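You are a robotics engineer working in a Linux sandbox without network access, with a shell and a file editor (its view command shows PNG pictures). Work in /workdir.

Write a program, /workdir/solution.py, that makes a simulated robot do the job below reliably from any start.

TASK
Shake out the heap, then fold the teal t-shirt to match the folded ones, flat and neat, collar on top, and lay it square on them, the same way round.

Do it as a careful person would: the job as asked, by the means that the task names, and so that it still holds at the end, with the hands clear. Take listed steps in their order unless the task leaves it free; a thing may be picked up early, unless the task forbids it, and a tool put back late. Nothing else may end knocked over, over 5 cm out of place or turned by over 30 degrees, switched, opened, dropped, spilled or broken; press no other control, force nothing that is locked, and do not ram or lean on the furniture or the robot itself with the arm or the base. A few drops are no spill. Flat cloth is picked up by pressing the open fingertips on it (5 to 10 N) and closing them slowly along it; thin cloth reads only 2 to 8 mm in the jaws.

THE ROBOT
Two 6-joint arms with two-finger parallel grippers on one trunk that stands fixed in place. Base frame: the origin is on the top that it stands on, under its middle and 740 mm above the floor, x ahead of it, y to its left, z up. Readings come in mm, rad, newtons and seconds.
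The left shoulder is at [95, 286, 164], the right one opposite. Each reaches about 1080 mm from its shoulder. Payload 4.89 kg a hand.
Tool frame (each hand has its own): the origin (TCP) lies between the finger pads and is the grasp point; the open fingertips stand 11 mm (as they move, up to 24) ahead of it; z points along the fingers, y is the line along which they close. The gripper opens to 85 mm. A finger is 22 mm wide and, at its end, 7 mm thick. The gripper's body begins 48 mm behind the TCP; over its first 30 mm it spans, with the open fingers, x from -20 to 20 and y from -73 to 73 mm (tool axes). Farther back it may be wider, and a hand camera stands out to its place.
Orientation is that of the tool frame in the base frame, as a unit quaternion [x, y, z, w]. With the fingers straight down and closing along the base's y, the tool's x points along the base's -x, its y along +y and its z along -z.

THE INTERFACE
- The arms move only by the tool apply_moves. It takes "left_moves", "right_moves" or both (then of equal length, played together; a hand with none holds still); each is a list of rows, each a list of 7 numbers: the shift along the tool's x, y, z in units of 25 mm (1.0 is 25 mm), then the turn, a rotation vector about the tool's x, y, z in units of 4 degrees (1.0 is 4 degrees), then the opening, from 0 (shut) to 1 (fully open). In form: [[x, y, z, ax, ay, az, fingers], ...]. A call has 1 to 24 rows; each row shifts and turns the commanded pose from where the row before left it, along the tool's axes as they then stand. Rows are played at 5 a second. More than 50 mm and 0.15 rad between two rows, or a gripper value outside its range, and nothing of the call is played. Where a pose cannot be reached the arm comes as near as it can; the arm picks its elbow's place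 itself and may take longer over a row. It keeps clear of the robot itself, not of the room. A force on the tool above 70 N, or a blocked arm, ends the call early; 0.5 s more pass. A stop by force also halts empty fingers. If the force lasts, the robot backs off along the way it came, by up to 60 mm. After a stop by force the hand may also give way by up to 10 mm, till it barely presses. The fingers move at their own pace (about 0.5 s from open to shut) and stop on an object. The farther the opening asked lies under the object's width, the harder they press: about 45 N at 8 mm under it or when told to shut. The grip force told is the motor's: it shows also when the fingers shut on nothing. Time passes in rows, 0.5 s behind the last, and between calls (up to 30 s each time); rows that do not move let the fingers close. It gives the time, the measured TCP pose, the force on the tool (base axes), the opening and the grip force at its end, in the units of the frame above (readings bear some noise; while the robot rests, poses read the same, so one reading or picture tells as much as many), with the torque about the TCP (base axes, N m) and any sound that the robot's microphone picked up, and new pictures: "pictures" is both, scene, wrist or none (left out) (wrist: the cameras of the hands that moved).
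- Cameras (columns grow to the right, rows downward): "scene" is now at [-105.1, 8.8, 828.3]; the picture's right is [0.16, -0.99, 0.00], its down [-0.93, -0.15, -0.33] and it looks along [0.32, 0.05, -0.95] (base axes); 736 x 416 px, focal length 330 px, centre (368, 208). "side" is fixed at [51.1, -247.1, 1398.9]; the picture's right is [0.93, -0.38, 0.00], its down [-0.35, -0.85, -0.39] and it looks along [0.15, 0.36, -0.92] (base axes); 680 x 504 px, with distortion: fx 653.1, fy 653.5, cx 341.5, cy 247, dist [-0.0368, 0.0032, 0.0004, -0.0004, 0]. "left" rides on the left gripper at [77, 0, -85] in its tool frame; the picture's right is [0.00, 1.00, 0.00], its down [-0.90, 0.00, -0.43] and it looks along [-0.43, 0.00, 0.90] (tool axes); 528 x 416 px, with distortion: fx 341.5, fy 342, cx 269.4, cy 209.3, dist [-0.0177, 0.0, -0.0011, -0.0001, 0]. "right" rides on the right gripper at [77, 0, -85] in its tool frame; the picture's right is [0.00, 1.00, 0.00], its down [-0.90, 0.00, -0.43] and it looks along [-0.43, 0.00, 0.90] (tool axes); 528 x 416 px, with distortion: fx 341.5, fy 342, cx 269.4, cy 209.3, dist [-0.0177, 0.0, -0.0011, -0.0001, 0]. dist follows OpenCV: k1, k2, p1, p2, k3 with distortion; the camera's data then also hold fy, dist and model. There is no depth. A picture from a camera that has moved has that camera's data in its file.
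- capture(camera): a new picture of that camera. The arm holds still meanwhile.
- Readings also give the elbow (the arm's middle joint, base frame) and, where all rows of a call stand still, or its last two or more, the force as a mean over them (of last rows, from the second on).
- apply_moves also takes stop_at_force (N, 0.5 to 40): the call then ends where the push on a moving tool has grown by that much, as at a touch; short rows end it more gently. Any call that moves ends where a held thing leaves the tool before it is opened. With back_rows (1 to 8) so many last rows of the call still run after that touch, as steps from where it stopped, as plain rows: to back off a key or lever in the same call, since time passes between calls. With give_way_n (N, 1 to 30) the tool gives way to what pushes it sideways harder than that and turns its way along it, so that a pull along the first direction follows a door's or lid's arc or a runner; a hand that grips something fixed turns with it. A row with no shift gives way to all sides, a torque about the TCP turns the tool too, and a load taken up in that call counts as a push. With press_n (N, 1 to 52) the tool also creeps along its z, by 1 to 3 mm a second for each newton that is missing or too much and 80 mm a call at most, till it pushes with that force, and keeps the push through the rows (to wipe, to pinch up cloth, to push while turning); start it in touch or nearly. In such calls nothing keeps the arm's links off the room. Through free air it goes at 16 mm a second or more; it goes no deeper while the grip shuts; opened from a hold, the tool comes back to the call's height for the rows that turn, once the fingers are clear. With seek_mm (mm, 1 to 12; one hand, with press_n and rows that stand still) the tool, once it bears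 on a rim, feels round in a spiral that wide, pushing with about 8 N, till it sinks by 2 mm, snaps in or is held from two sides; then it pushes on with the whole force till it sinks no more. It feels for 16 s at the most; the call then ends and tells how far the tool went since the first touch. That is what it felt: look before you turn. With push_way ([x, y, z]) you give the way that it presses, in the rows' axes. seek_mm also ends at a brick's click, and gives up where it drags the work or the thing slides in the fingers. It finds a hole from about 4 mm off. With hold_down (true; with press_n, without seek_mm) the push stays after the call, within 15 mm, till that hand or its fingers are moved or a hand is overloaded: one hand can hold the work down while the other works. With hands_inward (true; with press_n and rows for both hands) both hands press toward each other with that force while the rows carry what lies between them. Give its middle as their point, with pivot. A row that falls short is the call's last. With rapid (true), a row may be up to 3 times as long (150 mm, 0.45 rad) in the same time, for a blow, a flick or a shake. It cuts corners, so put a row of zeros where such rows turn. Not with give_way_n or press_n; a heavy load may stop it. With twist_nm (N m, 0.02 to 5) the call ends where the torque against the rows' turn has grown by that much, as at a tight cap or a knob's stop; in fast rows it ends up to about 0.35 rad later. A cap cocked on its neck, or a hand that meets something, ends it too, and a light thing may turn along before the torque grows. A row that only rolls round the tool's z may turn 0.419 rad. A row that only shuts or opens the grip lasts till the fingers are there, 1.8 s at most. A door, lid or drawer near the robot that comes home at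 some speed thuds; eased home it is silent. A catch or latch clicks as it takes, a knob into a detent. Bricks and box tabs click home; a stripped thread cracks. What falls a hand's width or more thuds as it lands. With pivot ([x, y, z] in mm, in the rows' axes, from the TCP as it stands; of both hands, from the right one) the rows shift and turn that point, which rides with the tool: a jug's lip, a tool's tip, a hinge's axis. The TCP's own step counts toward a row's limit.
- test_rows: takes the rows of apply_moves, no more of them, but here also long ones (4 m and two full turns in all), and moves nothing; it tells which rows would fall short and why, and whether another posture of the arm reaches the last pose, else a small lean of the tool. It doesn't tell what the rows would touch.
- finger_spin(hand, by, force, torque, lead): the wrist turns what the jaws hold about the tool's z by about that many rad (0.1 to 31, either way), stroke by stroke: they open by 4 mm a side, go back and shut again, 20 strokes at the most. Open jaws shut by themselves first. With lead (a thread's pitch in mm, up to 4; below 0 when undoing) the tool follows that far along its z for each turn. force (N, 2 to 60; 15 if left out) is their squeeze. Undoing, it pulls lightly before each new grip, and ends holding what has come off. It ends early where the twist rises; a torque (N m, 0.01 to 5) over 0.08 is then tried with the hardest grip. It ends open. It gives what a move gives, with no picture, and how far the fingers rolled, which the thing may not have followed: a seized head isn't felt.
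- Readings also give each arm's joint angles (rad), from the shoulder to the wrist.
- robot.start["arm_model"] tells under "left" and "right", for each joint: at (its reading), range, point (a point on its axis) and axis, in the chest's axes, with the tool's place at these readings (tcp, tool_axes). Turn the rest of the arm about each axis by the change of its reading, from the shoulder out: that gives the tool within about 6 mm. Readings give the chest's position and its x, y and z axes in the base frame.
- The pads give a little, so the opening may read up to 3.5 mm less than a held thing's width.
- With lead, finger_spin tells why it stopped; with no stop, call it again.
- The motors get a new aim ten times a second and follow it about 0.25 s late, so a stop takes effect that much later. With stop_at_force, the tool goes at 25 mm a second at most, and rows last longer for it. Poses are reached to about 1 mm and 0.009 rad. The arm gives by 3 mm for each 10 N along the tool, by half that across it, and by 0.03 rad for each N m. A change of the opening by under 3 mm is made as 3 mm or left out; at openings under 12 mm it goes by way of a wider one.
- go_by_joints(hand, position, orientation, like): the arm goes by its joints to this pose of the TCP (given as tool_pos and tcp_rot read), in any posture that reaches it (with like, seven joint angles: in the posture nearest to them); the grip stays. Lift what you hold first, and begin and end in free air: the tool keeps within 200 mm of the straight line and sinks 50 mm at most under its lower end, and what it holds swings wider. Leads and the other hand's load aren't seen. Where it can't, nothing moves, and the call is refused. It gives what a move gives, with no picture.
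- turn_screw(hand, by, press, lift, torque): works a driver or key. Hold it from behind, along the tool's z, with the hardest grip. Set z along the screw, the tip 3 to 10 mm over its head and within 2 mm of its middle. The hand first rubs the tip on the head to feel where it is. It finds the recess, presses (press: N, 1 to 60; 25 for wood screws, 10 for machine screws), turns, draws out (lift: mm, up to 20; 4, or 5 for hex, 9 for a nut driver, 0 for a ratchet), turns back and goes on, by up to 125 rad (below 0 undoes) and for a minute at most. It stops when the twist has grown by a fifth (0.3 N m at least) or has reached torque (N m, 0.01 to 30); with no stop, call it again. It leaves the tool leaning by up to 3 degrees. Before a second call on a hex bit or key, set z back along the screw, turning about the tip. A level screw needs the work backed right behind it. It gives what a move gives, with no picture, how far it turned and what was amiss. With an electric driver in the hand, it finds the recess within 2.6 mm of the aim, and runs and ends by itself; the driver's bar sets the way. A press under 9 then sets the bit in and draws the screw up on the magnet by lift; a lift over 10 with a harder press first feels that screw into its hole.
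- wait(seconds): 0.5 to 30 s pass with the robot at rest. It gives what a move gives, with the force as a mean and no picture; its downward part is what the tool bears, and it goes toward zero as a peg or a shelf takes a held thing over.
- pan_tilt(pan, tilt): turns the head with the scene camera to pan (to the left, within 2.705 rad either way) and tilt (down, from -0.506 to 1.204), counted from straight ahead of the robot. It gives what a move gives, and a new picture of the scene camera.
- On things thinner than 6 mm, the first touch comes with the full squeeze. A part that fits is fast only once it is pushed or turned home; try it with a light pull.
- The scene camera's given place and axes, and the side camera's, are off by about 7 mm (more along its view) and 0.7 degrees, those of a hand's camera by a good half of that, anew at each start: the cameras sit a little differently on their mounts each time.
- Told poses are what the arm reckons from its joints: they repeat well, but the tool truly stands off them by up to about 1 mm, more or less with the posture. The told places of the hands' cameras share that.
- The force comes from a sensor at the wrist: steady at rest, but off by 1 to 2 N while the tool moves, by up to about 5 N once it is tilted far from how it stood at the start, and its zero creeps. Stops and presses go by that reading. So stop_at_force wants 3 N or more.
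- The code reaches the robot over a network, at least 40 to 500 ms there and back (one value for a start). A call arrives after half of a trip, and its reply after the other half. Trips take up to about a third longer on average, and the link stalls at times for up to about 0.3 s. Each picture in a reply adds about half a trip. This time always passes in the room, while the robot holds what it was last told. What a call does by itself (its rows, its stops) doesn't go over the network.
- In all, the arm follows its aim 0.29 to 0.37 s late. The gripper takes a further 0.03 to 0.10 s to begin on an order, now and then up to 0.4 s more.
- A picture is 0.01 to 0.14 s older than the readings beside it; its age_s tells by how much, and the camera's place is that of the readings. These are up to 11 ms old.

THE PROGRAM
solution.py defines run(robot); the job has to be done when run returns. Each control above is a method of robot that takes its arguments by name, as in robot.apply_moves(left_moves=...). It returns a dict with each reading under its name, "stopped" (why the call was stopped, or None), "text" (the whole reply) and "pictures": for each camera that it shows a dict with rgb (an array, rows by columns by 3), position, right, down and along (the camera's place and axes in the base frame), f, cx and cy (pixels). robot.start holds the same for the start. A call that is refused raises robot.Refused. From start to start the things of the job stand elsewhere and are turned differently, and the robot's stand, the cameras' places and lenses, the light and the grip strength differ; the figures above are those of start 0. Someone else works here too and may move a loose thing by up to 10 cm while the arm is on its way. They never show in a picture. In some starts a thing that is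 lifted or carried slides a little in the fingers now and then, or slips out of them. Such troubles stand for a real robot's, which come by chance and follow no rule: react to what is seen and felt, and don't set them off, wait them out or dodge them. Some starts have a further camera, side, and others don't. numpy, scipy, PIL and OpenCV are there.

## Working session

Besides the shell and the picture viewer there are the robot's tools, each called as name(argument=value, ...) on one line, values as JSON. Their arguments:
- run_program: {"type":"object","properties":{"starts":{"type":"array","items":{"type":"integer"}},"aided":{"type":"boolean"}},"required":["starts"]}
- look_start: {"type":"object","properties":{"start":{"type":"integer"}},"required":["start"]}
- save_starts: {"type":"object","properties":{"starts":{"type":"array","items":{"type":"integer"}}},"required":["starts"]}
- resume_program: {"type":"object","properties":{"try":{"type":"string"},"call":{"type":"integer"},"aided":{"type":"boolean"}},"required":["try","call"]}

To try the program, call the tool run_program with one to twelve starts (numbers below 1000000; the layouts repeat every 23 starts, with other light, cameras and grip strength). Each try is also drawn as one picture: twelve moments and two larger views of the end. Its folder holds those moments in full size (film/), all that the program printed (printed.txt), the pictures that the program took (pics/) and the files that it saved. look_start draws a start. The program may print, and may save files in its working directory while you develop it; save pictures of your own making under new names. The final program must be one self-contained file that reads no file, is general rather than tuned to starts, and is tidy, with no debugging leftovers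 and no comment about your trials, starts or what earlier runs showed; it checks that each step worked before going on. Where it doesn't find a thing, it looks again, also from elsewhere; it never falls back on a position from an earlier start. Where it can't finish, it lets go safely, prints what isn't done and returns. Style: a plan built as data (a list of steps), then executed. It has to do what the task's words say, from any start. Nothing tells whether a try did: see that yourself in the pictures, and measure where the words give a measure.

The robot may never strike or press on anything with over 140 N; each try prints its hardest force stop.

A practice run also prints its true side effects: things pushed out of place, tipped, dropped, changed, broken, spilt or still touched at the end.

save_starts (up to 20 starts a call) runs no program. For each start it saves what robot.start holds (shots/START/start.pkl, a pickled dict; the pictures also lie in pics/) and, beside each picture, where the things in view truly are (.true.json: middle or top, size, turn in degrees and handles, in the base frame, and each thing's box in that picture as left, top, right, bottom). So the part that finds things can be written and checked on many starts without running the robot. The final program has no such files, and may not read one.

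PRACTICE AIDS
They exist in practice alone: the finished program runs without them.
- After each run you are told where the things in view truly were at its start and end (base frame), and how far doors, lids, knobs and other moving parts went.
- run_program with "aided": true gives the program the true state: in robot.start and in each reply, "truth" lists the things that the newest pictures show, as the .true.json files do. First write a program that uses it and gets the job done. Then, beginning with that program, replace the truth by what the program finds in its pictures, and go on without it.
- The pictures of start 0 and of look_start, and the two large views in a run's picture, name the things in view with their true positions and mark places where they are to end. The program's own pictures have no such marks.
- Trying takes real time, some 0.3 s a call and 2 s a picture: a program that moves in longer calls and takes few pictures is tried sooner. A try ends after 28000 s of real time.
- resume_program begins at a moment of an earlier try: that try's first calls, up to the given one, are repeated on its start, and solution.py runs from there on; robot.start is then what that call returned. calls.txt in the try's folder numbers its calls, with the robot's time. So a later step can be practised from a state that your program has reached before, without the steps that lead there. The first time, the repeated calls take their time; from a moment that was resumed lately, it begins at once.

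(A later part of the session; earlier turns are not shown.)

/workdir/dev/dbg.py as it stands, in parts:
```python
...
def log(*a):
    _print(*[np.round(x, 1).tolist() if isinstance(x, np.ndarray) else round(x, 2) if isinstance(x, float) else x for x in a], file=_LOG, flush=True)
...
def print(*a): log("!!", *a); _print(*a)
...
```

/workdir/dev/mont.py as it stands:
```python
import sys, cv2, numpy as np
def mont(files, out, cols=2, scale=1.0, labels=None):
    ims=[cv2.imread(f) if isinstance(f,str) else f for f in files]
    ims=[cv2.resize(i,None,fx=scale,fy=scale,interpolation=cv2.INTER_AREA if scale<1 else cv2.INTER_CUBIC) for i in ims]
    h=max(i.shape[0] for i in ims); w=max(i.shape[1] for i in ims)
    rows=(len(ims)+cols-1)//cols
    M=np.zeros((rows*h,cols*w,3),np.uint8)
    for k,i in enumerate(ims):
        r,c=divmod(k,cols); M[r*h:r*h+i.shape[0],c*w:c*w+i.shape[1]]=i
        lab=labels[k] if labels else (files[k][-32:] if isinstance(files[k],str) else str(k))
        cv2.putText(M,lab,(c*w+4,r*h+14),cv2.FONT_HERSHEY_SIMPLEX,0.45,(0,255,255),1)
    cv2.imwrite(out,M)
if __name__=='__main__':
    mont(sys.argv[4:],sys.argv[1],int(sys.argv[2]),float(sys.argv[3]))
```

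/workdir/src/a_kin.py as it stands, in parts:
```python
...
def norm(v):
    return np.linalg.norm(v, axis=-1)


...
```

View /workdir/dev/a.png

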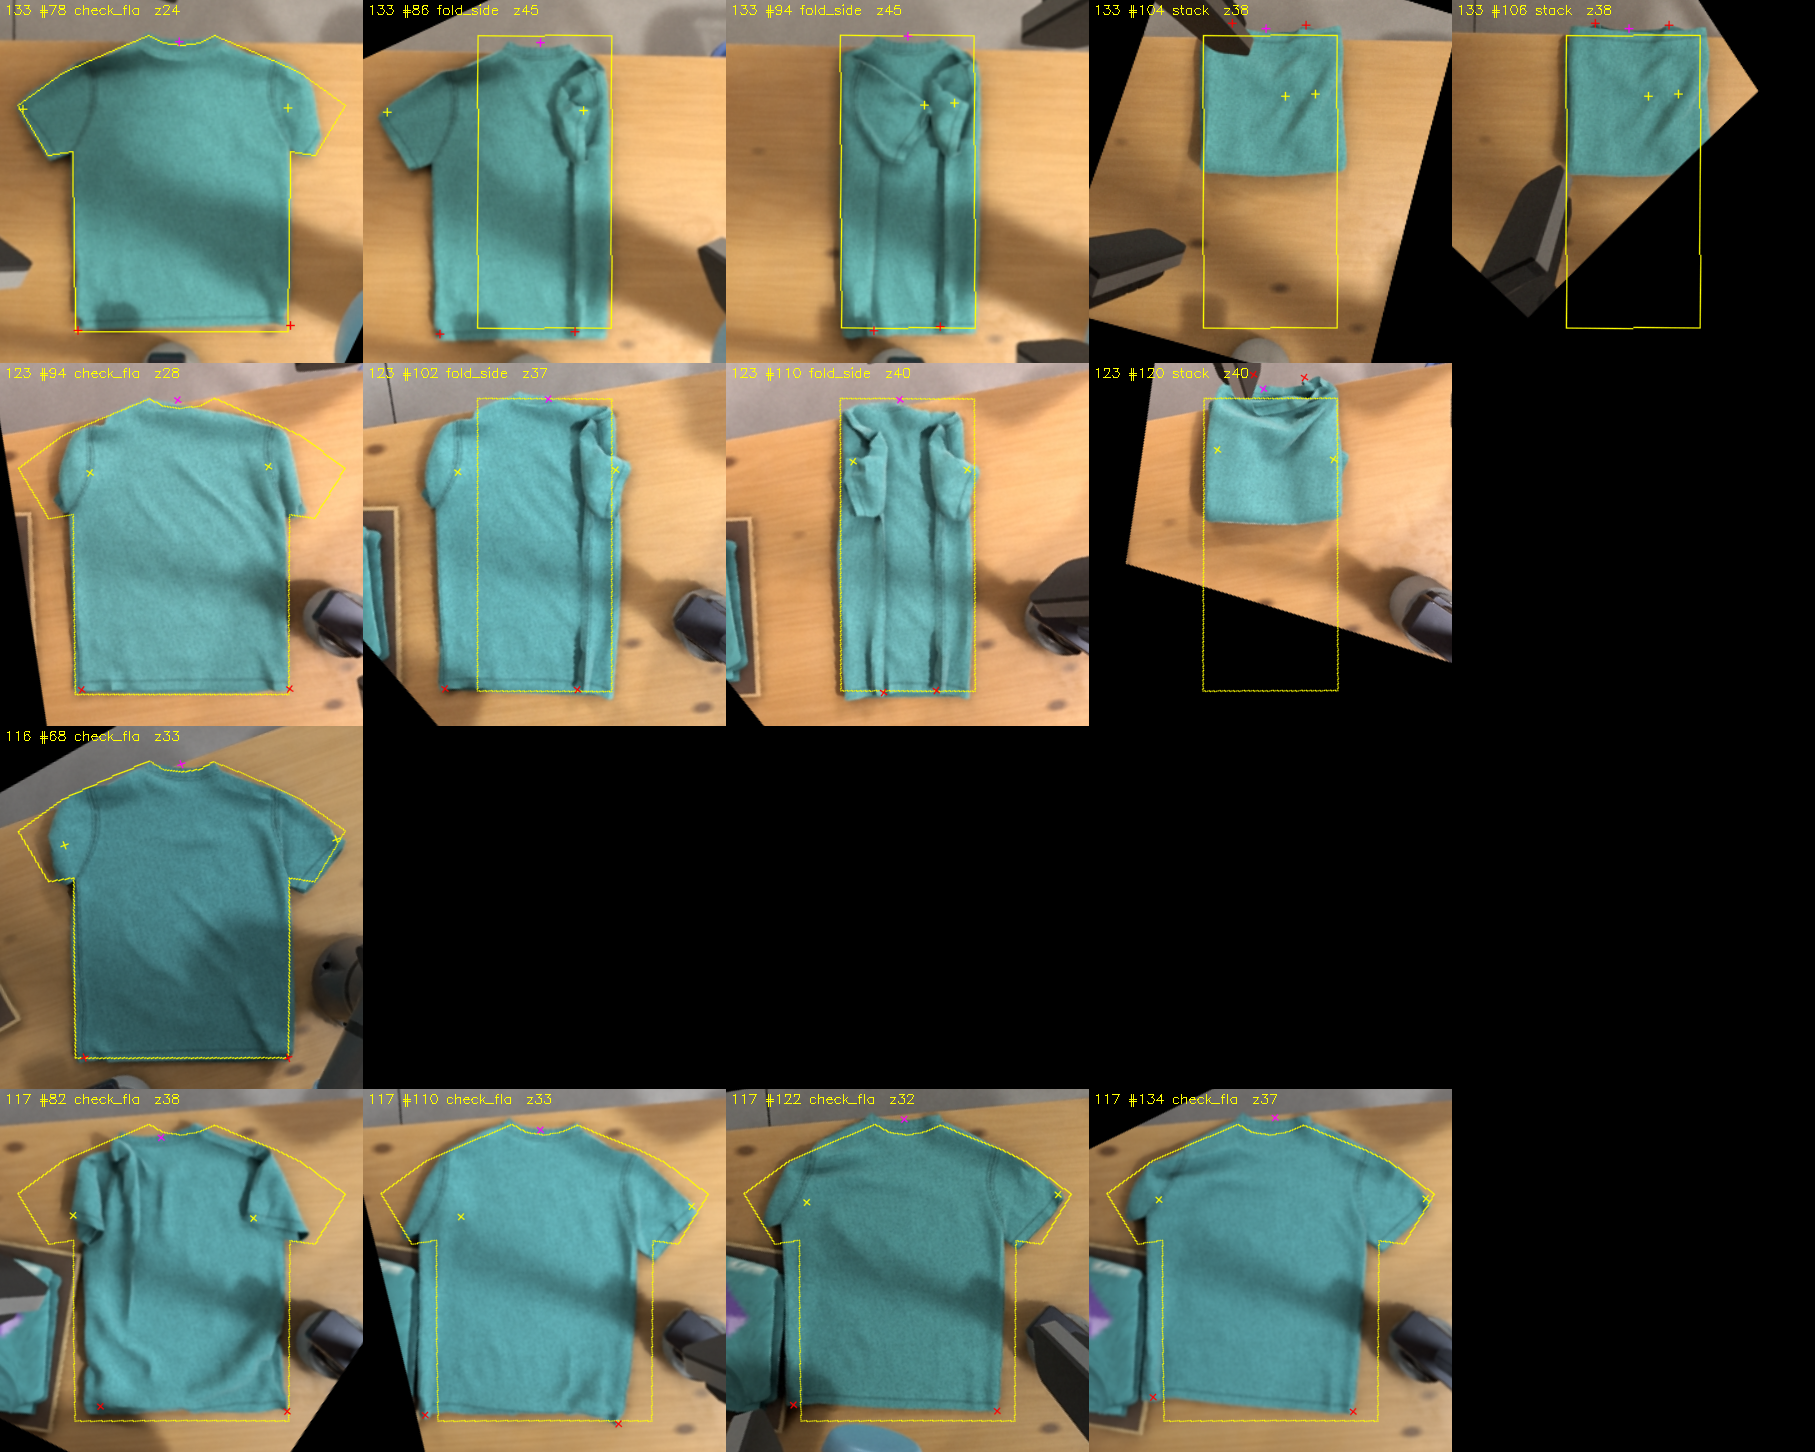

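```bash
cd /workdir && cat dev/v6.py; python3 dev/v6.py 3 1.2 'neatness|measure_pile<stack|see<stack' 022_start133 022_start123; grep -n "stack\|fold_half" runs/022_start133/log.txt | cut -c1-220;  grep -n "fold_half" runs/022_start123/log.txt | cut -c1-220; grep -A1 "neatness<" runs/022_start133/log.txt | cut -c1-300
```

```text
# usage: v6.py cols scale filter rundirs : raw pictures
exec(open('/workdir/dev/lib.py').read())
import os,re
cols,scale,flt=int(sys.argv[1]),float(sys.argv[2]),sys.argv[3]; ims=[];labs=[]
for pat in sys.argv[4:]:
  for d in sorted(glob.glob('/workdir/runs/'+pat)):
    for f in sorted(glob.glob(d+'/p[0-9]*.pkl')):
        p=pickle.load(open(f,'rb'))
        if not re.search(flt,'<'.join(p['names'])+' '+f): continue
        im=p['rgb'][...,::-1].copy()
        if im.shape[1]>700: im=im[:,60:588]
        im=np.uint8(255*(im/255.)**0.75)
        ims.append(cv2.resize(im,None,fx=scale,fy=scale,interpolation=cv2.INTER_AREA)); labs.append(os.path.basename(d)[:3]+' '+os.path.basename(f)[1:-4])
mont(ims,'/workdir/dev/a.png',cols,1,labs)
128:#95 t=257.4 real=1727 cpu=25  travel<approach<pinch<fold<fold_half | l [76, 66, 46] F[-0.3, 0.0, -0.8] w42.1 | r [84, -100, 44] F[0.2, 0.9, 1.2] w42.1
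129:#96 t=258.5 real=1733 cpu=25  approach<pinch<fold<fold_half | l [76, 65, 7] F[-0.4, 0.9, 3.3] w42.1 | r [84, -97, 5] F[1.3, 1.3, 6.5] w42.5
130:#97 t=265.5 real=1813 cpu=25  squeeze<pinch<fold<fold_half | l [95, 65, 8] F[-1.6, -0.3, 6.1] w4.0 | r [101, -97, 6] F[-1.6, 0.6, 7.1] w4.0
131:#98 t=270.1 real=1858 cpu=25  put<fold<fold_half | l [530, 69, 21] F[-1.1, -0.1, -1.0] w3.6 | r [535, -95, 25] F[-1.1, 2.0, 2.1] w3.6
132:#99 t=271.3 real=1868 cpu=25  grip<put<fold<fold_half | l [530, 69, 21] F[-0.9, 0.1, -1.1] w33.5 | r [534, -94, 25] F[-0.9, 2.0, 1.9] w33.5
133:#100 t=272.4 real=1878 cpu=25  put<fold<fold_half | l [556, 70, 91] F[-1.0, 0.7, -1.8] w33.5 | r [559, -92, 91] F[-1.0, 1.9, 1.3] w33.5
134:#101 t=274.9 real=1882 cpu=25  travel<look<measure_pile<stack | l [359, 468, 530] F[0.0, 0.6, -0.6] w85.3 | r [499, -470, 278] F[0.2, 1.3, 0.6] w85.3
135:#102 t=274.9 real=1883 cpu=25 left look<measure_pile<stack
138:#103 t=278.0 real=1886 cpu=25  travel<look<see<stack | l [500, 471, 278] F[0.8, 0.6, -0.3] w85.3 | r [367, 7, 288] F[0.3, -0.6, 1.8] w85.3
139:#104 t=278.0 real=1887 cpu=25 right look<see<stack
141:#105 t=280.1 real=1888 cpu=26  travel<look<see<stack | l [501, 470, 278] F[0.3, 0.8, -0.8] w85.3 | r [497, 85, 350] F[0.8, 0.1, -0.3] w85.3
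142:#106 t=280.1 real=1889 cpu=26 right look<see<stack
145:#107 t=283.3 real=1892 cpu=26  travel<approach<pinch<stack | l [325, 64, 51] F[0.8, 0.5, -0.4] w41.8 | r [329, -96, 50] F[0.9, 0.4, 0.4] w42.1
146:#108 t=284.3 real=1897 cpu=26  approach<pinch<stack | l [325, 64, 12] F[0.8, 0.5, -0.2] w41.8 | r [328, -97, 13] F[0.9, 0.5, 1.1] w42.1
147:#109 t=291.2 real=1978 cpu=26  squeeze<pinch<stack | l [346, 63, 12] F[-0.8, -0.1, 6.8] w6.5 | r [347, -96, 12] F[-0.3, 0.7, 7.3] w5.0
148:#110 t=296.9 real=2038 cpu=26  stack | l [298, 549, 333] F[0.4, 0.0, -0.7] w6.5 | r [354, 400, 331] F[-0.1, 1.4, -0.2] w5.0
149:#111 t=299.9 real=2069 cpu=26  stack | l [173, 504, 300] F[-0.1, -0.9, -1.3] w5.0 | r [225, 355, 300] F[-1.7, 3.8, -0.4] w5.0
150:#112 t=303.6 real=2117 cpu=26  put<stack | l [375, 579, 67] F[-1.5, 0.0, 0.8] w5.8 | r [430, 430, 70] F[-1.4, 0.6, 2.6] w5.0
151:#113 t=304.7 real=2131 cpu=26  grip<put<stack | l [375, 579, 66] F[-0.9, 0.1, -2.0] w34.6 | r [431, 430, 69] F[-0.8, 1.1, 0.5] w33.8
152:#114 t=305.9 real=2142 cpu=26  put<stack | l [401, 588, 133] F[-1.1, 0.6, -1.6] w34.6 | r [456, 437, 132] F[-0.3, 1.6, 0.1] w33.8
153:#115 t=309.4 real=2145 cpu=26  travel<look<neatness<check_stack | l [353, 452, 577] F[0.3, 0.7, -1.1] w85.3 | r [500, -470, 275] F[0.4, 0.7, 0.4] w85.0
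154:#116 t=309.4 real=2146 cpu=26 left look<neatness<check_stack
149:#111 t=292.2 real=2009 cpu=31  travel<approach<pinch<fold<fold_half | l [75, 189, 45] F[0.3, 0.0, 0.6] w41.9 | r [196, 275, 47] F[-0.4, -1.5, 0.3] w42.2
150:#112 t=293.2 real=2014 cpu=31  approach<pinch<fold<fold_half | l [75, 188, 5] F[-0.3, 1.8, 6.5] w41.9 | r [197, 275, 8] F[-1.3, -1.1, 6.2] w42.9
151:#113 t=295.9 real=2043 cpu=31  squeeze<pinch<fold<fold_half | l [93, 184, 7] F[-1.0, -0.3, 6.8] w4.3 | r [195, 257, 9] F[-1.3, 0.4, 6.2] w5.0
152:#114 t=301.1 real=2119 cpu=31  put<fold<fold_half | l [338, -177, 21] F[-0.3, 0.6, 0.6] w4.0 | r [442, -107, 23] F[1.2, -1.4, 1.5] w4.3
153:#115 t=302.2 real=2130 cpu=31  grip<put<fold<fold_half | l [338, -177, 20] F[0.1, 0.6, -0.2] w34.0 | r [443, -106, 22] F[1.1, -1.1, 0.4] w34.3
154:#116 t=303.5 real=2139 cpu=31  put<fold<fold_half | l [353, -198, 91] F[0.0, 0.4, -0.3] w34.0 | r [456, -128, 92] F[1.9, -1.1, 0.7] w34.3
#115 t=309.4 real=2145 cpu=26  travel<look<neatness<check_stack | l [353, 452, 577] F[0.3, 0.7, -1.1] w85.3 | r [500, -470, 275] F[0.4, 0.7, 0.4] w85.0
#116 t=309.4 real=2146 cpu=26 left look<neatness<check_stack
     truth [[271.0, 380.0, 53.0], [215.0, 553.0, 18.0], [264.0, 474.0, 61.0], [297.0, 402.0, 69.0]] neck [191.0, 439.0, 52.0] open 0.31 top 93.0
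```

View /workdir/dev/a.png

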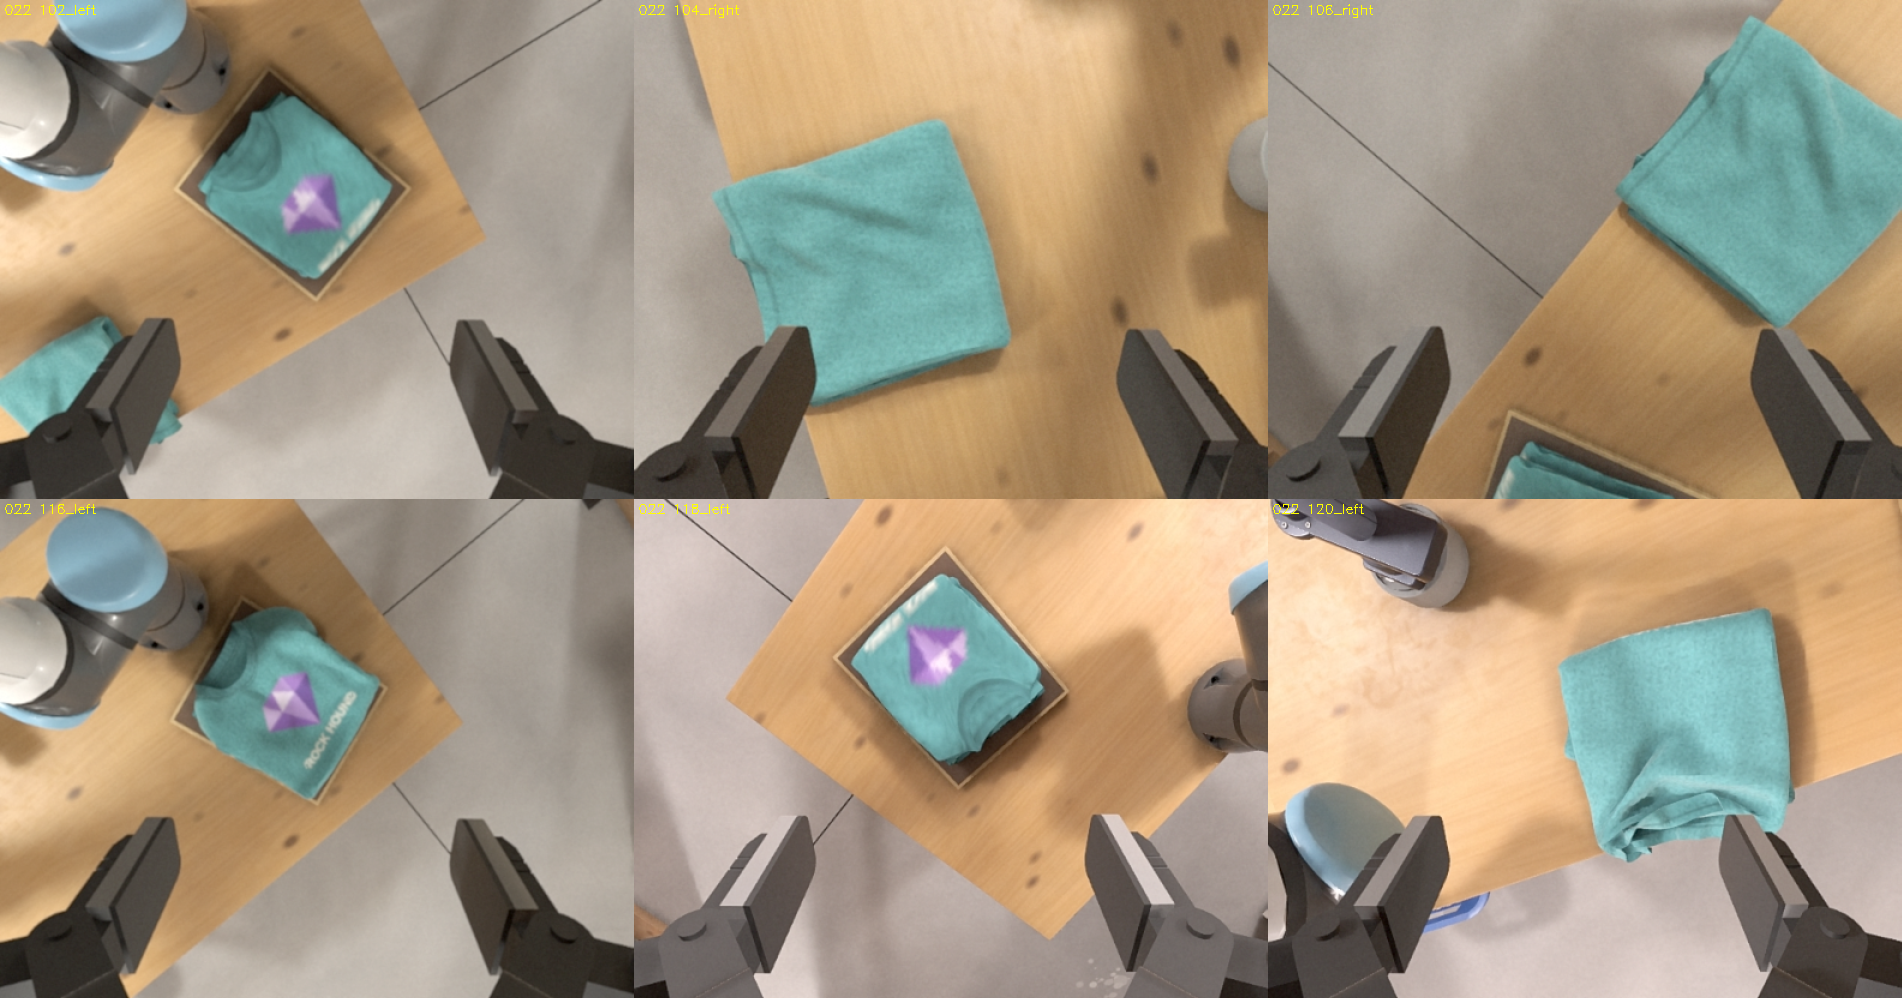

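```bash
cd /workdir && for s in "117 66 82" "118 90 106" "134 94 110" "115 56 71" "120 66 78" "116 56 70"; do set -- $s; echo "== $1"; awk -v a=$2 -v b=$3 '/^#/{n=substr($1,2)+0} n>=a&&n<=b' runs/022_start$1/log.txt | grep -v truth | sed 's/real=[0-9]* cpu=[0-9]* //; s/F\[[^]]*\] //g' | cut -c1-200; done
```

```text
== 117
#66 t=188.5 right look<see<spread_out
     find_neck [387. 134.] misfit 0.5 expected [387. 118.] area 106
     find_neck [387. 134.] misfit 0.5 expected [387. 118.] area 106
     plan_lift ([[434.0, 3.0], [282.0, 222.0]], (['right'], True))
#67 t=191.3  travel<approach<pinch<take<lay_flat | l [229, 769, 309] w85.3 | r [280, 222, 43] w42.0
#68 t=192.2  approach<pinch<take<lay_flat | r [282, 222, 3] w42.0
#69 t=199.8  squeeze<pinch<take<lay_flat | r [282, 221, 5] w3.6
#70 t=202.8  take<lay_flat | r [298, -99, 125] w3.6
#71 t=206.3  travel<approach<pinch<take<lay_flat | l [438, 6, 40] w42.0
#72 t=207.2  approach<pinch<take<lay_flat | l [434, 2, 4] w42.4
#73 t=210.3  squeeze<pinch<take<lay_flat | l [434, 2, 6] w4.0
#74 t=213.6  hang<lay_flat | l [326, 171, 517] w3.6 | r [136, 15, 521] w3.6
#75 t=214.8  hang<lay_flat | l [328, 172, 518] w3.6 | r [134, 14, 522] w3.1 STOP stopped in row 2 (left hand): the force on the tool changed by as much
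#76 t=217.9  shake<hang<lay_flat | l [321, 167, 518] w3.6 | r [141, 19, 520] w3.1
     hang 125
#77 t=220.5  lay<lay_flat | l [181, 339, 465] w3.6 | r [0, 187, 465] w3.1
#78 t=224.0  put<lay<lay_flat | l [468, -1, 13] w3.6 | r [284, -153, 14] w3.1
#79 t=226.1  grip<put<lay<lay_flat | l [468, 0, 13] w34.4 | r [284, -154, 12] w34.0
#80 t=227.4  put<lay<lay_flat | l [485, -21, 80] w34.4 | r [301, -173, 80] w34.0
#81 t=229.4  travel<look<see<check_flat | l [338, 70, 529] w85.3 | r [502, -468, 279] w85.3
#82 t=229.4 left look<see<check_flat
     flatness [20.425, 7.423, 20.378, 0.095, 0.0, 165.269]
!! check that it lies flat: the shirt does not lie flat and face down
     find_neck [422. -80.] misfit 2.2 expected False area 141
     find_hem [112. 231.] misfit 0.6 half 162
     plan_lift ([[230.0, 320.0], [6.0, 125.0]], (['right'], True))
== 118
#90 t=285.5 right look<see<spread_out
     find_neck [382. 100.] misfit 0.3 expected [374.  90.] area 108
     find_neck [382. 100.] misfit 0.3 expected [374.  90.] area 108
     plan_lift ([[419.0, -33.0], [284.0, 195.0]], (['right'], True))
#91 t=289.5  travel<approach<pinch<take<lay_flat | l [229, 769, 309] w84.8 | r [285, 193, 43] w42.2
#92 t=290.7  approach<pinch<take<lay_flat | r [284, 195, 3] w42.2
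#93 t=298.8  squeeze<pinch<take<lay_flat | r [285, 195, 4] w3.6
#94 t=302.1  take<lay_flat | r [274, -122, 126] w2.3
#95 t=305.5  travel<approach<pinch<take<lay_flat | l [421, -32, 40] w42.2
#96 t=306.8  approach<pinch<take<lay_flat | l [419, -32, 4] w42.9
#97 t=310.2  squeeze<pinch<take<lay_flat | l [419, -33, 6] w3.6
#98 t=314.0  hang<lay_flat | l [326, 176, 517] w3.6 | r [155, 6, 520] w2.3
#99 t=315.6  hang<lay_flat | l [327, 177, 518] w3.6 | r [154, 5, 521] w2.3 STOP stopped in row 2 (left hand): the force on the tool changed by as much
#100 t=318.9  shake<hang<lay_flat | l [320, 172, 517] w3.6 | r [160, 11, 521] w2.3
     hang 122
#101 t=321.6  lay<lay_flat | l [169, 328, 466] w3.6 | r [5, 165, 464] w2.3
#102 t=325.4  put<lay<lay_flat | l [484, 20, 14] w3.6 | r [320, -150, 15] w2.3
#103 t=327.3  grip<put<lay<lay_flat | l [484, 21, 14] w34.3 | r [319, -150, 15] w34.3
#104 t=328.7  put<lay<lay_flat | l [502, -5, 77] w34.3 | r [336, -169, 78] w34.3
#105 t=331.2  travel<look<see<check_flat | l [227, 128, 499] w85.1 | r [501, -469, 278] w85.1
#106 t=331.2 left look<see<check_flat
     flatness [11.983, 14.529, 30.687, 0.153, 0.0, 172.644]
!! check that it lies flat: the shirt does not lie flat and face down
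     find_neck [456. -41.] misfit 2.4 expected False area 135
     find_hem [112. 227.] misfit 5.1 half 154
     plan_lift ([[231.0, 312.0], [36.0, 100.0]], (None, True))
== 134
#94 t=255.7 left look<see<spread_out
     find_neck [329.  96.] misfit 0.1 expected [352.  85.] area 85
     find_neck [329.  96.] misfit 0.1 expected [352.  85.] area 85
     plan_lift ([[378.0, -32.0], [230.0, 191.0]], None)
     plan_lift ([[378.0, -12.0], [248.0, 183.0]], (['right'], True))
#95 t=263.6  travel<approach<pinch<take<lay_flat | l [234, 770, 309] w85.3 | r [250, 183, 41] w42.1
#96 t=265.5  approach<pinch<take<lay_flat | r [247, 184, 3] w42.1
#97 t=273.4  squeeze<pinch<take<lay_flat | r [248, 184, 4] w2.7
#98 t=276.2  take<lay_flat | r [233, -104, 126] w2.7
#99 t=279.6  travel<approach<pinch<take<lay_flat | l [380, -12, 42] w42.1
#100 t=280.6  approach<pinch<take<lay_flat | l [378, -12, 5] w42.1
#101 t=288.0  squeeze<pinch<take<lay_flat | l [379, -12, 7] w3.5
#102 t=291.2  hang<lay_flat | l [331, 129, 517] w3.2 | r [142, 21, 520] w2.4
#103 t=292.6  hang<lay_flat | l [336, 131, 517] w3.2 | r [138, 18, 519] w2.4 STOP stopped in row 2 (left hand): the force on the tool changed by as much
#104 t=296.6  shake<hang<lay_flat | l [327, 127, 518] w3.5 | r [146, 23, 520] w2.4
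     hang 114
#105 t=299.1  lay<lay_flat | l [224, 315, 464] w3.5 | r [36, 207, 465] w2.4
#106 t=302.7  put<lay<lay_flat | l [447, -70, 15] w3.5 | r [257, -178, 13] w2.4
#107 t=303.8  grip<put<lay<lay_flat | l [448, -69, 15] w34.3 | r [256, -178, 13] w34.3
#108 t=305.2  put<lay<lay_flat | l [459, -92, 79] w34.3 | r [272, -200, 79] w34.3
#109 t=308.3  travel<look<see<check_flat | l [258, 33, 486] w85.3 | r [501, -470, 278] w85.3
#110 t=308.3 left look<see<check_flat
     flatness [25.802, 9.168, 16.88, 0.12, 0.0, 216.889]
!! check that it lies flat: the shirt does not lie flat and face down
     find_neck [394. 101.] misfit 3.6 expected False area 139
     find_hem [131. 254.] misfit 4.2 half 146
     plan_lift ([[261.0, 307.0], [31.0, 156.0]], (['right'], True))
== 115
#56 t=156.4 right look<see<spread_out
     find_neck [452. 157.] misfit -0.0 expected [439. 157.] area 137
     find_neck [452. 157.] misfit -0.0 expected [439. 157.] area 137
     plan_lift ([[470.0, 18.0], [367.0, 267.0]], (['left'], True))
#57 t=162.3  travel<approach<pinch<take<lay_flat | l [467, 18, 43] w42.6 | r [227, -770, 306] w85.1
#58 t=163.2  approach<pinch<take<lay_flat | l [471, 18, 3] w42.6
#59 t=170.4  squeeze<pinch<take<lay_flat | l [471, 17, 4] w3.0
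#60 t=174.9  take<lay_flat | l [209, 201, 127] w2.7
#61 t=178.9  travel<approach<pinch<take<lay_flat | r [366, 267, 40] w42.2
#62 t=179.8  approach<pinch<take<lay_flat | r [368, 267, 5] w42.6
#63 t=182.8  squeeze<pinch<take<lay_flat | r [368, 267, 6] w4.6
#64 t=188.2  hang<lay_flat | l [351, 158, 521] w2.7 | r [161, -7, 516] w4.2
#65 t=190.2  hang<lay_flat | l [377, 179, 521] w0.0 | r [136, -27, 517] w4.2 STOP stopped in row 3 (left hand): the held thing left the tool; the comman
!! lay it face down: the cloth is not in the fingers
#66 t=191.4  grip<let_go | l [377, 179, 521] w42.9 | r [136, -27, 517] w42.9
#67 t=192.3  shift<let_go | l [377, 179, 526] w42.9 | r [136, -27, 522] w42.9
#68 t=195.4  travel<see<lay_flat | l [229, 770, 309] w85.1 | r [229, -771, 309] w85.1
#69 t=196.5  head_view<see<lay_flat
#70 t=199.8  travel<look<see<lay_flat | l [499, 470, 278] w85.1 | r [198, -57, 413] w85.1
#71 t=199.8 right look<see<lay_flat
     find_neck [ 188. -126.] misfit 4.4 expected False area 42
!! lay it face down: the shoulders cannot be taken
     find_neck [ 188. -126.] misfit 4.4 expected False area 42
!! spread it out: the shirt is still tangled
== 120
#66 t=199.4 right look<see<spread_out
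     find_neck [ 493. -144.] misfit 0.7 expected [ 490. -152.] area 144
     find_neck [ 493. -144.] misfit 0.7 expected [ 490. -152.] area 144
     plan_lift ([[487.0, 34.0], [391.0, -288.0]], None)
     plan_lift ([[492.0, 14.0], [407.0, -276.0]], None)
     plan_lift ([[496.0, -7.0], [423.0, -262.0]], (None, True))
#67 t=212.8  travel<approach<pinch<take<lay_flat | l [494, -7, 43] w42.0 | r [425, -261, 44] w42.0
#68 t=213.9  approach<pinch<take<lay_flat | l [496, -7, 3] w42.0 | r [422, -262, 3] w42.0
#69 t=217.2  squeeze<pinch<take<lay_flat | l [497, -8, 5] w2.4 | r [423, -261, 4] w3.5
#70 t=220.0  hang<lay_flat | l [285, -10, 516] w2.4 | r [245, -253, 517] w3.5
#71 t=221.8  hang<lay_flat | l [288, 3, 517] w2.4 | r [243, -268, 518] w3.5 STOP stopped in row 3 (right hand): the force on the tool changed by as muc
#72 t=225.1  shake<hang<lay_flat | l [286, -6, 517] w2.4 | r [244, -258, 518] w3.5
     hang 137
#73 t=227.8  lay<lay_flat | l [67, 37, 466] w2.4 | r [21, -223, 465] w3.5
#74 t=231.5  put<lay<lay_flat | l [505, -42, 13] w2.4 | r [460, -303, 14] w3.5
#75 t=232.8  grip<put<lay<lay_flat | l [504, -41, 13] w34.3 | r [460, -303, 14] w34.3
#76 t=234.1  put<lay<lay_flat | l [530, -46, 79] w34.3 | r [483, -306, 80] w34.3
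#77 t=237.3  travel<look<see<check_flat | l [500, 470, 279] w85.0 | r [283, -111, 507] w85.0
#78 t=237.3 right look<see<check_flat
     flatness [50.779, 47.323, 14.097, 0.035, 0.0, 198.494]
!! check that it lies flat: the shirt does not lie flat and face down
     find_neck [ 522. -206.] misfit 1.8 expected False area 147
     find_neck [ 522. -206.] misfit 1.8 expected False area 147
     plan_lift ([[503.0, -27.0], [431.0, -354.0]], None)
     plan_lift ([[510.0, -47.0], [448.0, -340.0]], None)
!! lay it face down: the shoulders cannot be taken
     find_neck [ 522. -206.] misfit 1.8 expected False area 147
     find_hem [  76. -128.] misfit 11.9 half 146
     plan_lift ([[104.0, 2.0], [513.0, -257.0]], None)
     plan_lift ([[104.0, 2.0], [462.0, -323.0]], None)
     plan_lift ([[97.0, -34.0], [513.0, -257.0]], None)
     plan_lift ([[104.0, 2.0], [414.0, -358.0]], None)
     plan_lift ([[97.0, -34.0], [530.0, -154.0]], None)
     plan_lift ([[93.0, -72.0], [513.0, -257.0]], (None, True))
== 116
#56 t=198.9 right look<see<spread_out
     find_neck [ 476. -112.] misfit 0.4 expected [ 476. -116.] area 129
     find_neck [ 476. -112.] misfit 0.4 expected [ 476. -116.] area 129
     plan_lift ([[430.0, 21.0], [445.0, -247.0]], (None, True))
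#57 t=206.4  travel<approach<pinch<take<lay_flat | l [429, 21, 42] w42.4 | r [442, -249, 41] w42.0
#58 t=207.8  approach<pinch<take<lay_flat | l [430, 21, 4] w42.4 | r [446, -248, 4] w42.0
#59 t=215.9  squeeze<pinch<take<lay_flat | l [430, 21, 5] w3.2 | r [446, -247, 4] w3.2
#60 t=218.9  hang<lay_flat | l [268, -64, 516] w3.2 | r [183, -298, 518] w3.2
#61 t=221.3  hang<lay_flat | l [275, -45, 517] w3.2 | r [176, -318, 518] w3.2 STOP stopped in row 3 (left hand): the force on the tool changed by as much
#62 t=224.8  shake<hang<lay_flat | l [272, -54, 517] w3.2 | r [180, -309, 517] w3.2
     hang 145
#63 t=227.7  lay<lay_flat | l [60, 24, 465] w3.2 | r [-33, -229, 465] w3.2
#64 t=231.8  put<lay<lay_flat | l [478, -126, 13] w3.2 | r [385, -380, 12] w3.2
#65 t=233.3  grip<put<lay<lay_flat | l [478, -126, 13] w34.4 | r [385, -380, 12] w34.0
#66 t=234.8  put<lay<lay_flat | l [501, -138, 79] w34.4 | r [410, -390, 80] w34.4
#67 t=239.8  travel<look<see<check_flat | l [502, 470, 278] w85.2 | r [190, -182, 502] w85.2
#68 t=239.8 right look<see<check_flat
     flatness [6.106, 2.047, 9.42, 0.021, 0.0, 210.132]
     find_neck [ 473. -269.] misfit 2.0 expected False area 170
!! check that it lies flat: a sleeve is rolled in
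     find_neck [ 473. -269.] misfit 2.0 expected False area 170
     find_neck [ 473. -269.] misfit 2.0 expected False area 170
!! lay it face down: the shoulders cannot be taken
     find_neck [ 473. -269.] misfit 2.0 expected False area 170
     find_hem [  33. -113.] misfit 0.3 half 170
     plan_lift ([[99.0, 32.0], [-6.0, -269.0]], None)
     plan_lift ([[-6.0, -269.0], [99.0, 32.0]], None)
     plan_lift ([[99.0, 29.0], [276.0, -457.0]], None)
     plan_lift ([[477.0, -85.0], [-4.0, -266.0]], None)
     plan_lift ([[99.0, 29.0], [303.0, -446.0]], None)
     plan_lift ([[481.0, -114.0], [-4.0, -266.0]], None)
     plan_lift ([[99.0, 29.0], [362.0, -410.0]], None)
     plan_lift ([[80.0, -16.0], [276.0, -457.0]], None)
     plan_lift ([[460.0, -61.0], [-4.0, -266.0]], None)
     plan_lift ([[99.0, 29.0], [448.0, -313.0]], None)
     plan_lift ([[80.0, -16.0], [448.0, -313.0]], None)
     plan_lift ([[483.0, -218.0], [-4.0, -266.0]], None)
     plan_lift ([[80.0, -16.0], [303.0, -446.0]], None)
     plan_lift ([[80.0, -16.0], [362.0, -410.0]], None)
!! spread it out: the shirt cannot be taken with both hands
#69 t=245.8  travel<approach<lift_heap | l [230, 770, 309] w85.2 | r [125, -184, 74] w42.4
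#70 t=247.1  approach<lift_heap | r [126, -183, 34] w42.4
```

```bash
cd /workdir && cat > /tmp/q21.py <<'E'
exec(open('/workdir/dev/lib.py').read())
import re
# span vs kind of grips
for d in sorted(glob.glob('/workdir/runs/022_start*')+glob.glob('/workdir/runs/017_start*')):
    L=open(d+'/log.txt').read().splitlines(); T=None; G=None
    for l in L:
        m=re.match(r'\s+truth (\[\[.*\]\]) neck (\[.*?\])',l)
        if m: T=np.array(eval(m[1])+[eval(m[2])])
        if 'squeeze<' in l and 'take' in l and 'spread' in l or ('squeeze<' in l and 'shake' in l and 'take' in l):
            G=[(int(x),int(y)) for x,y in re.findall(r'\| \w \[(-?\d+), (-?\d+),',l)]; TT=T
        m=re.match(r'\s+hang (\d+)',l)
        if m and G and len(G)==2:
            names=['H1','H2','S1','S2','N']; s=''
            for g in G:
                dd=norm(TT[:,:2]-g); o=np.argsort(dd); s+=' %s%3.0f(%s%3.0f)'%(names[o[0]].ljust(2),dd[o[0]],names[o[1]].ljust(2),dd[o[1]])
            if int(m[1])>190: print(m[1],s,d[-12:])
            G=None
E
python3 /tmp/q21.py | sort
```

```text
193  S1 20(H1171) S2 95(N 170) 022_start133
198  H2 76(H1121) N  31(S2 89) 022_start132
202  H2 14(H1223) S2113(N 192) 022_start133
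208  N 111(S2122) H1 53(H2 97) 022_start130
214  S2 12(H2 61) S1 69(N 137) 022_start115
216  S2 13(S1 45) H1 91(H2 96) 022_start118
218  S1 13(H1 72) S2 53(N 170) 022_start118
223  S1 37(N 180) S2 13(H2112) 022_start117
224  H1 50(H2134) S1 21(N  95) 022_start120
225  H1107(H2137) N  53(S1 79) 022_start132
230  H2 89(H1112) N  29(S1 97) 022_start123
235  H2 63(H1 73) N  10(S2131) 022_start122
235  H2130(H1181) N  20(S2 98) 022_start122
237  H2 34(S1184) N   9(S2212) 022_start115
240  H2 10(S2263) N   5(S2169) 022_start115
240  S1 18(N 219) H1 93(H2139) 022_start133
241  S1 64(S2 68) H1 42(H2183) 022_start132
242  H1  2(H2292) N   8(S1 80) 022_start115
243  N   4(S2 28) H1 44(H2181) 022_start122
245  N  48(H2136) H1 24(S2135) 022_start132
248  H1  8(S2200) S1 40(N 140) 022_start134
248  H2 94(H1140) N  56(S2155) 022_start120
248  S1  4(N 220) S2 11(H2184) 022_start133
250  H1 15(H2262) N   9(S2170) 022_start115
251  S2  6(N 263) S1 10(H2 69) 022_start134
251  S2 25(N 256) S1 19(H2 64) 022_start117
252  H1 69(H2218) N  66(S1 79) 022_start133
253  S1100(N 130) H1 34(S2171) 022_start115
254  N 111(S2148) H2 17(H1 35) 022_start133
254  S1 30(N 271) S2 13(H1109) 022_start134
255  S2 25(H1193) S1 18(H1182) 022_start120
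256  S1  6(N 267) H1 13(S2 16) 022_start123
257  H2 21(H1317) N  62(S2 96) 022_start130
257  N  19(S1195) H1 21(H2 38) 022_start130
257  S1 11(N 194) S2 14(H1 27) 022_start115
257  S2 16(N 274) S1 21(H2 71) 022_start130
258  H1 83(H2210) N  55(S1125) 022_start116
258  S2 23(N 203) S1  5(H1 90) 022_start123
259  H2129(H1142) S1 76(N 119) 022_start120
259  N  35(S2217) H2 19(H1 66) 022_start116
260  N   7(S2103) H2 29(H1148) 022_start122
260  N  35(S1201) H1 45(H2119) 022_start122
260  S2 12(N 263) S1 12(H2162) 022_start116
261  H1 16(H2231) S1 70(N 136) 022_start115
262  H1 21(H2303) N  50(S1182) 022_start117
265  N  86(S2140) H2 60(H1 88) 022_start118
268  H2 93(H1209) N  11(S2100) 022_start116
268  S1 18(H1 96) S2  6(H2215) 022_start120
270  S1  1(N  69) H1 21(S2177) 022_start117
270  S2  8(N 272) S1 21(H2 71) 022_start134
271  S2 12(N 254) H2  9(S1110) 022_start120
276  H2 21(S1297) S2 21(N 180) 022_start118
276  S1 83(N 156) H1 11(H2 82) 022_start123
277  S1 44(N 213) S2 35(H1 43) 022_start132
279  S2  9(N 250) H2 26(S1103) 022_start123
285  H2  9(S1279) S2  3(N 103) 022_start120
285  S1 15(H2250) H1 24(S2 75) 022_start132
```

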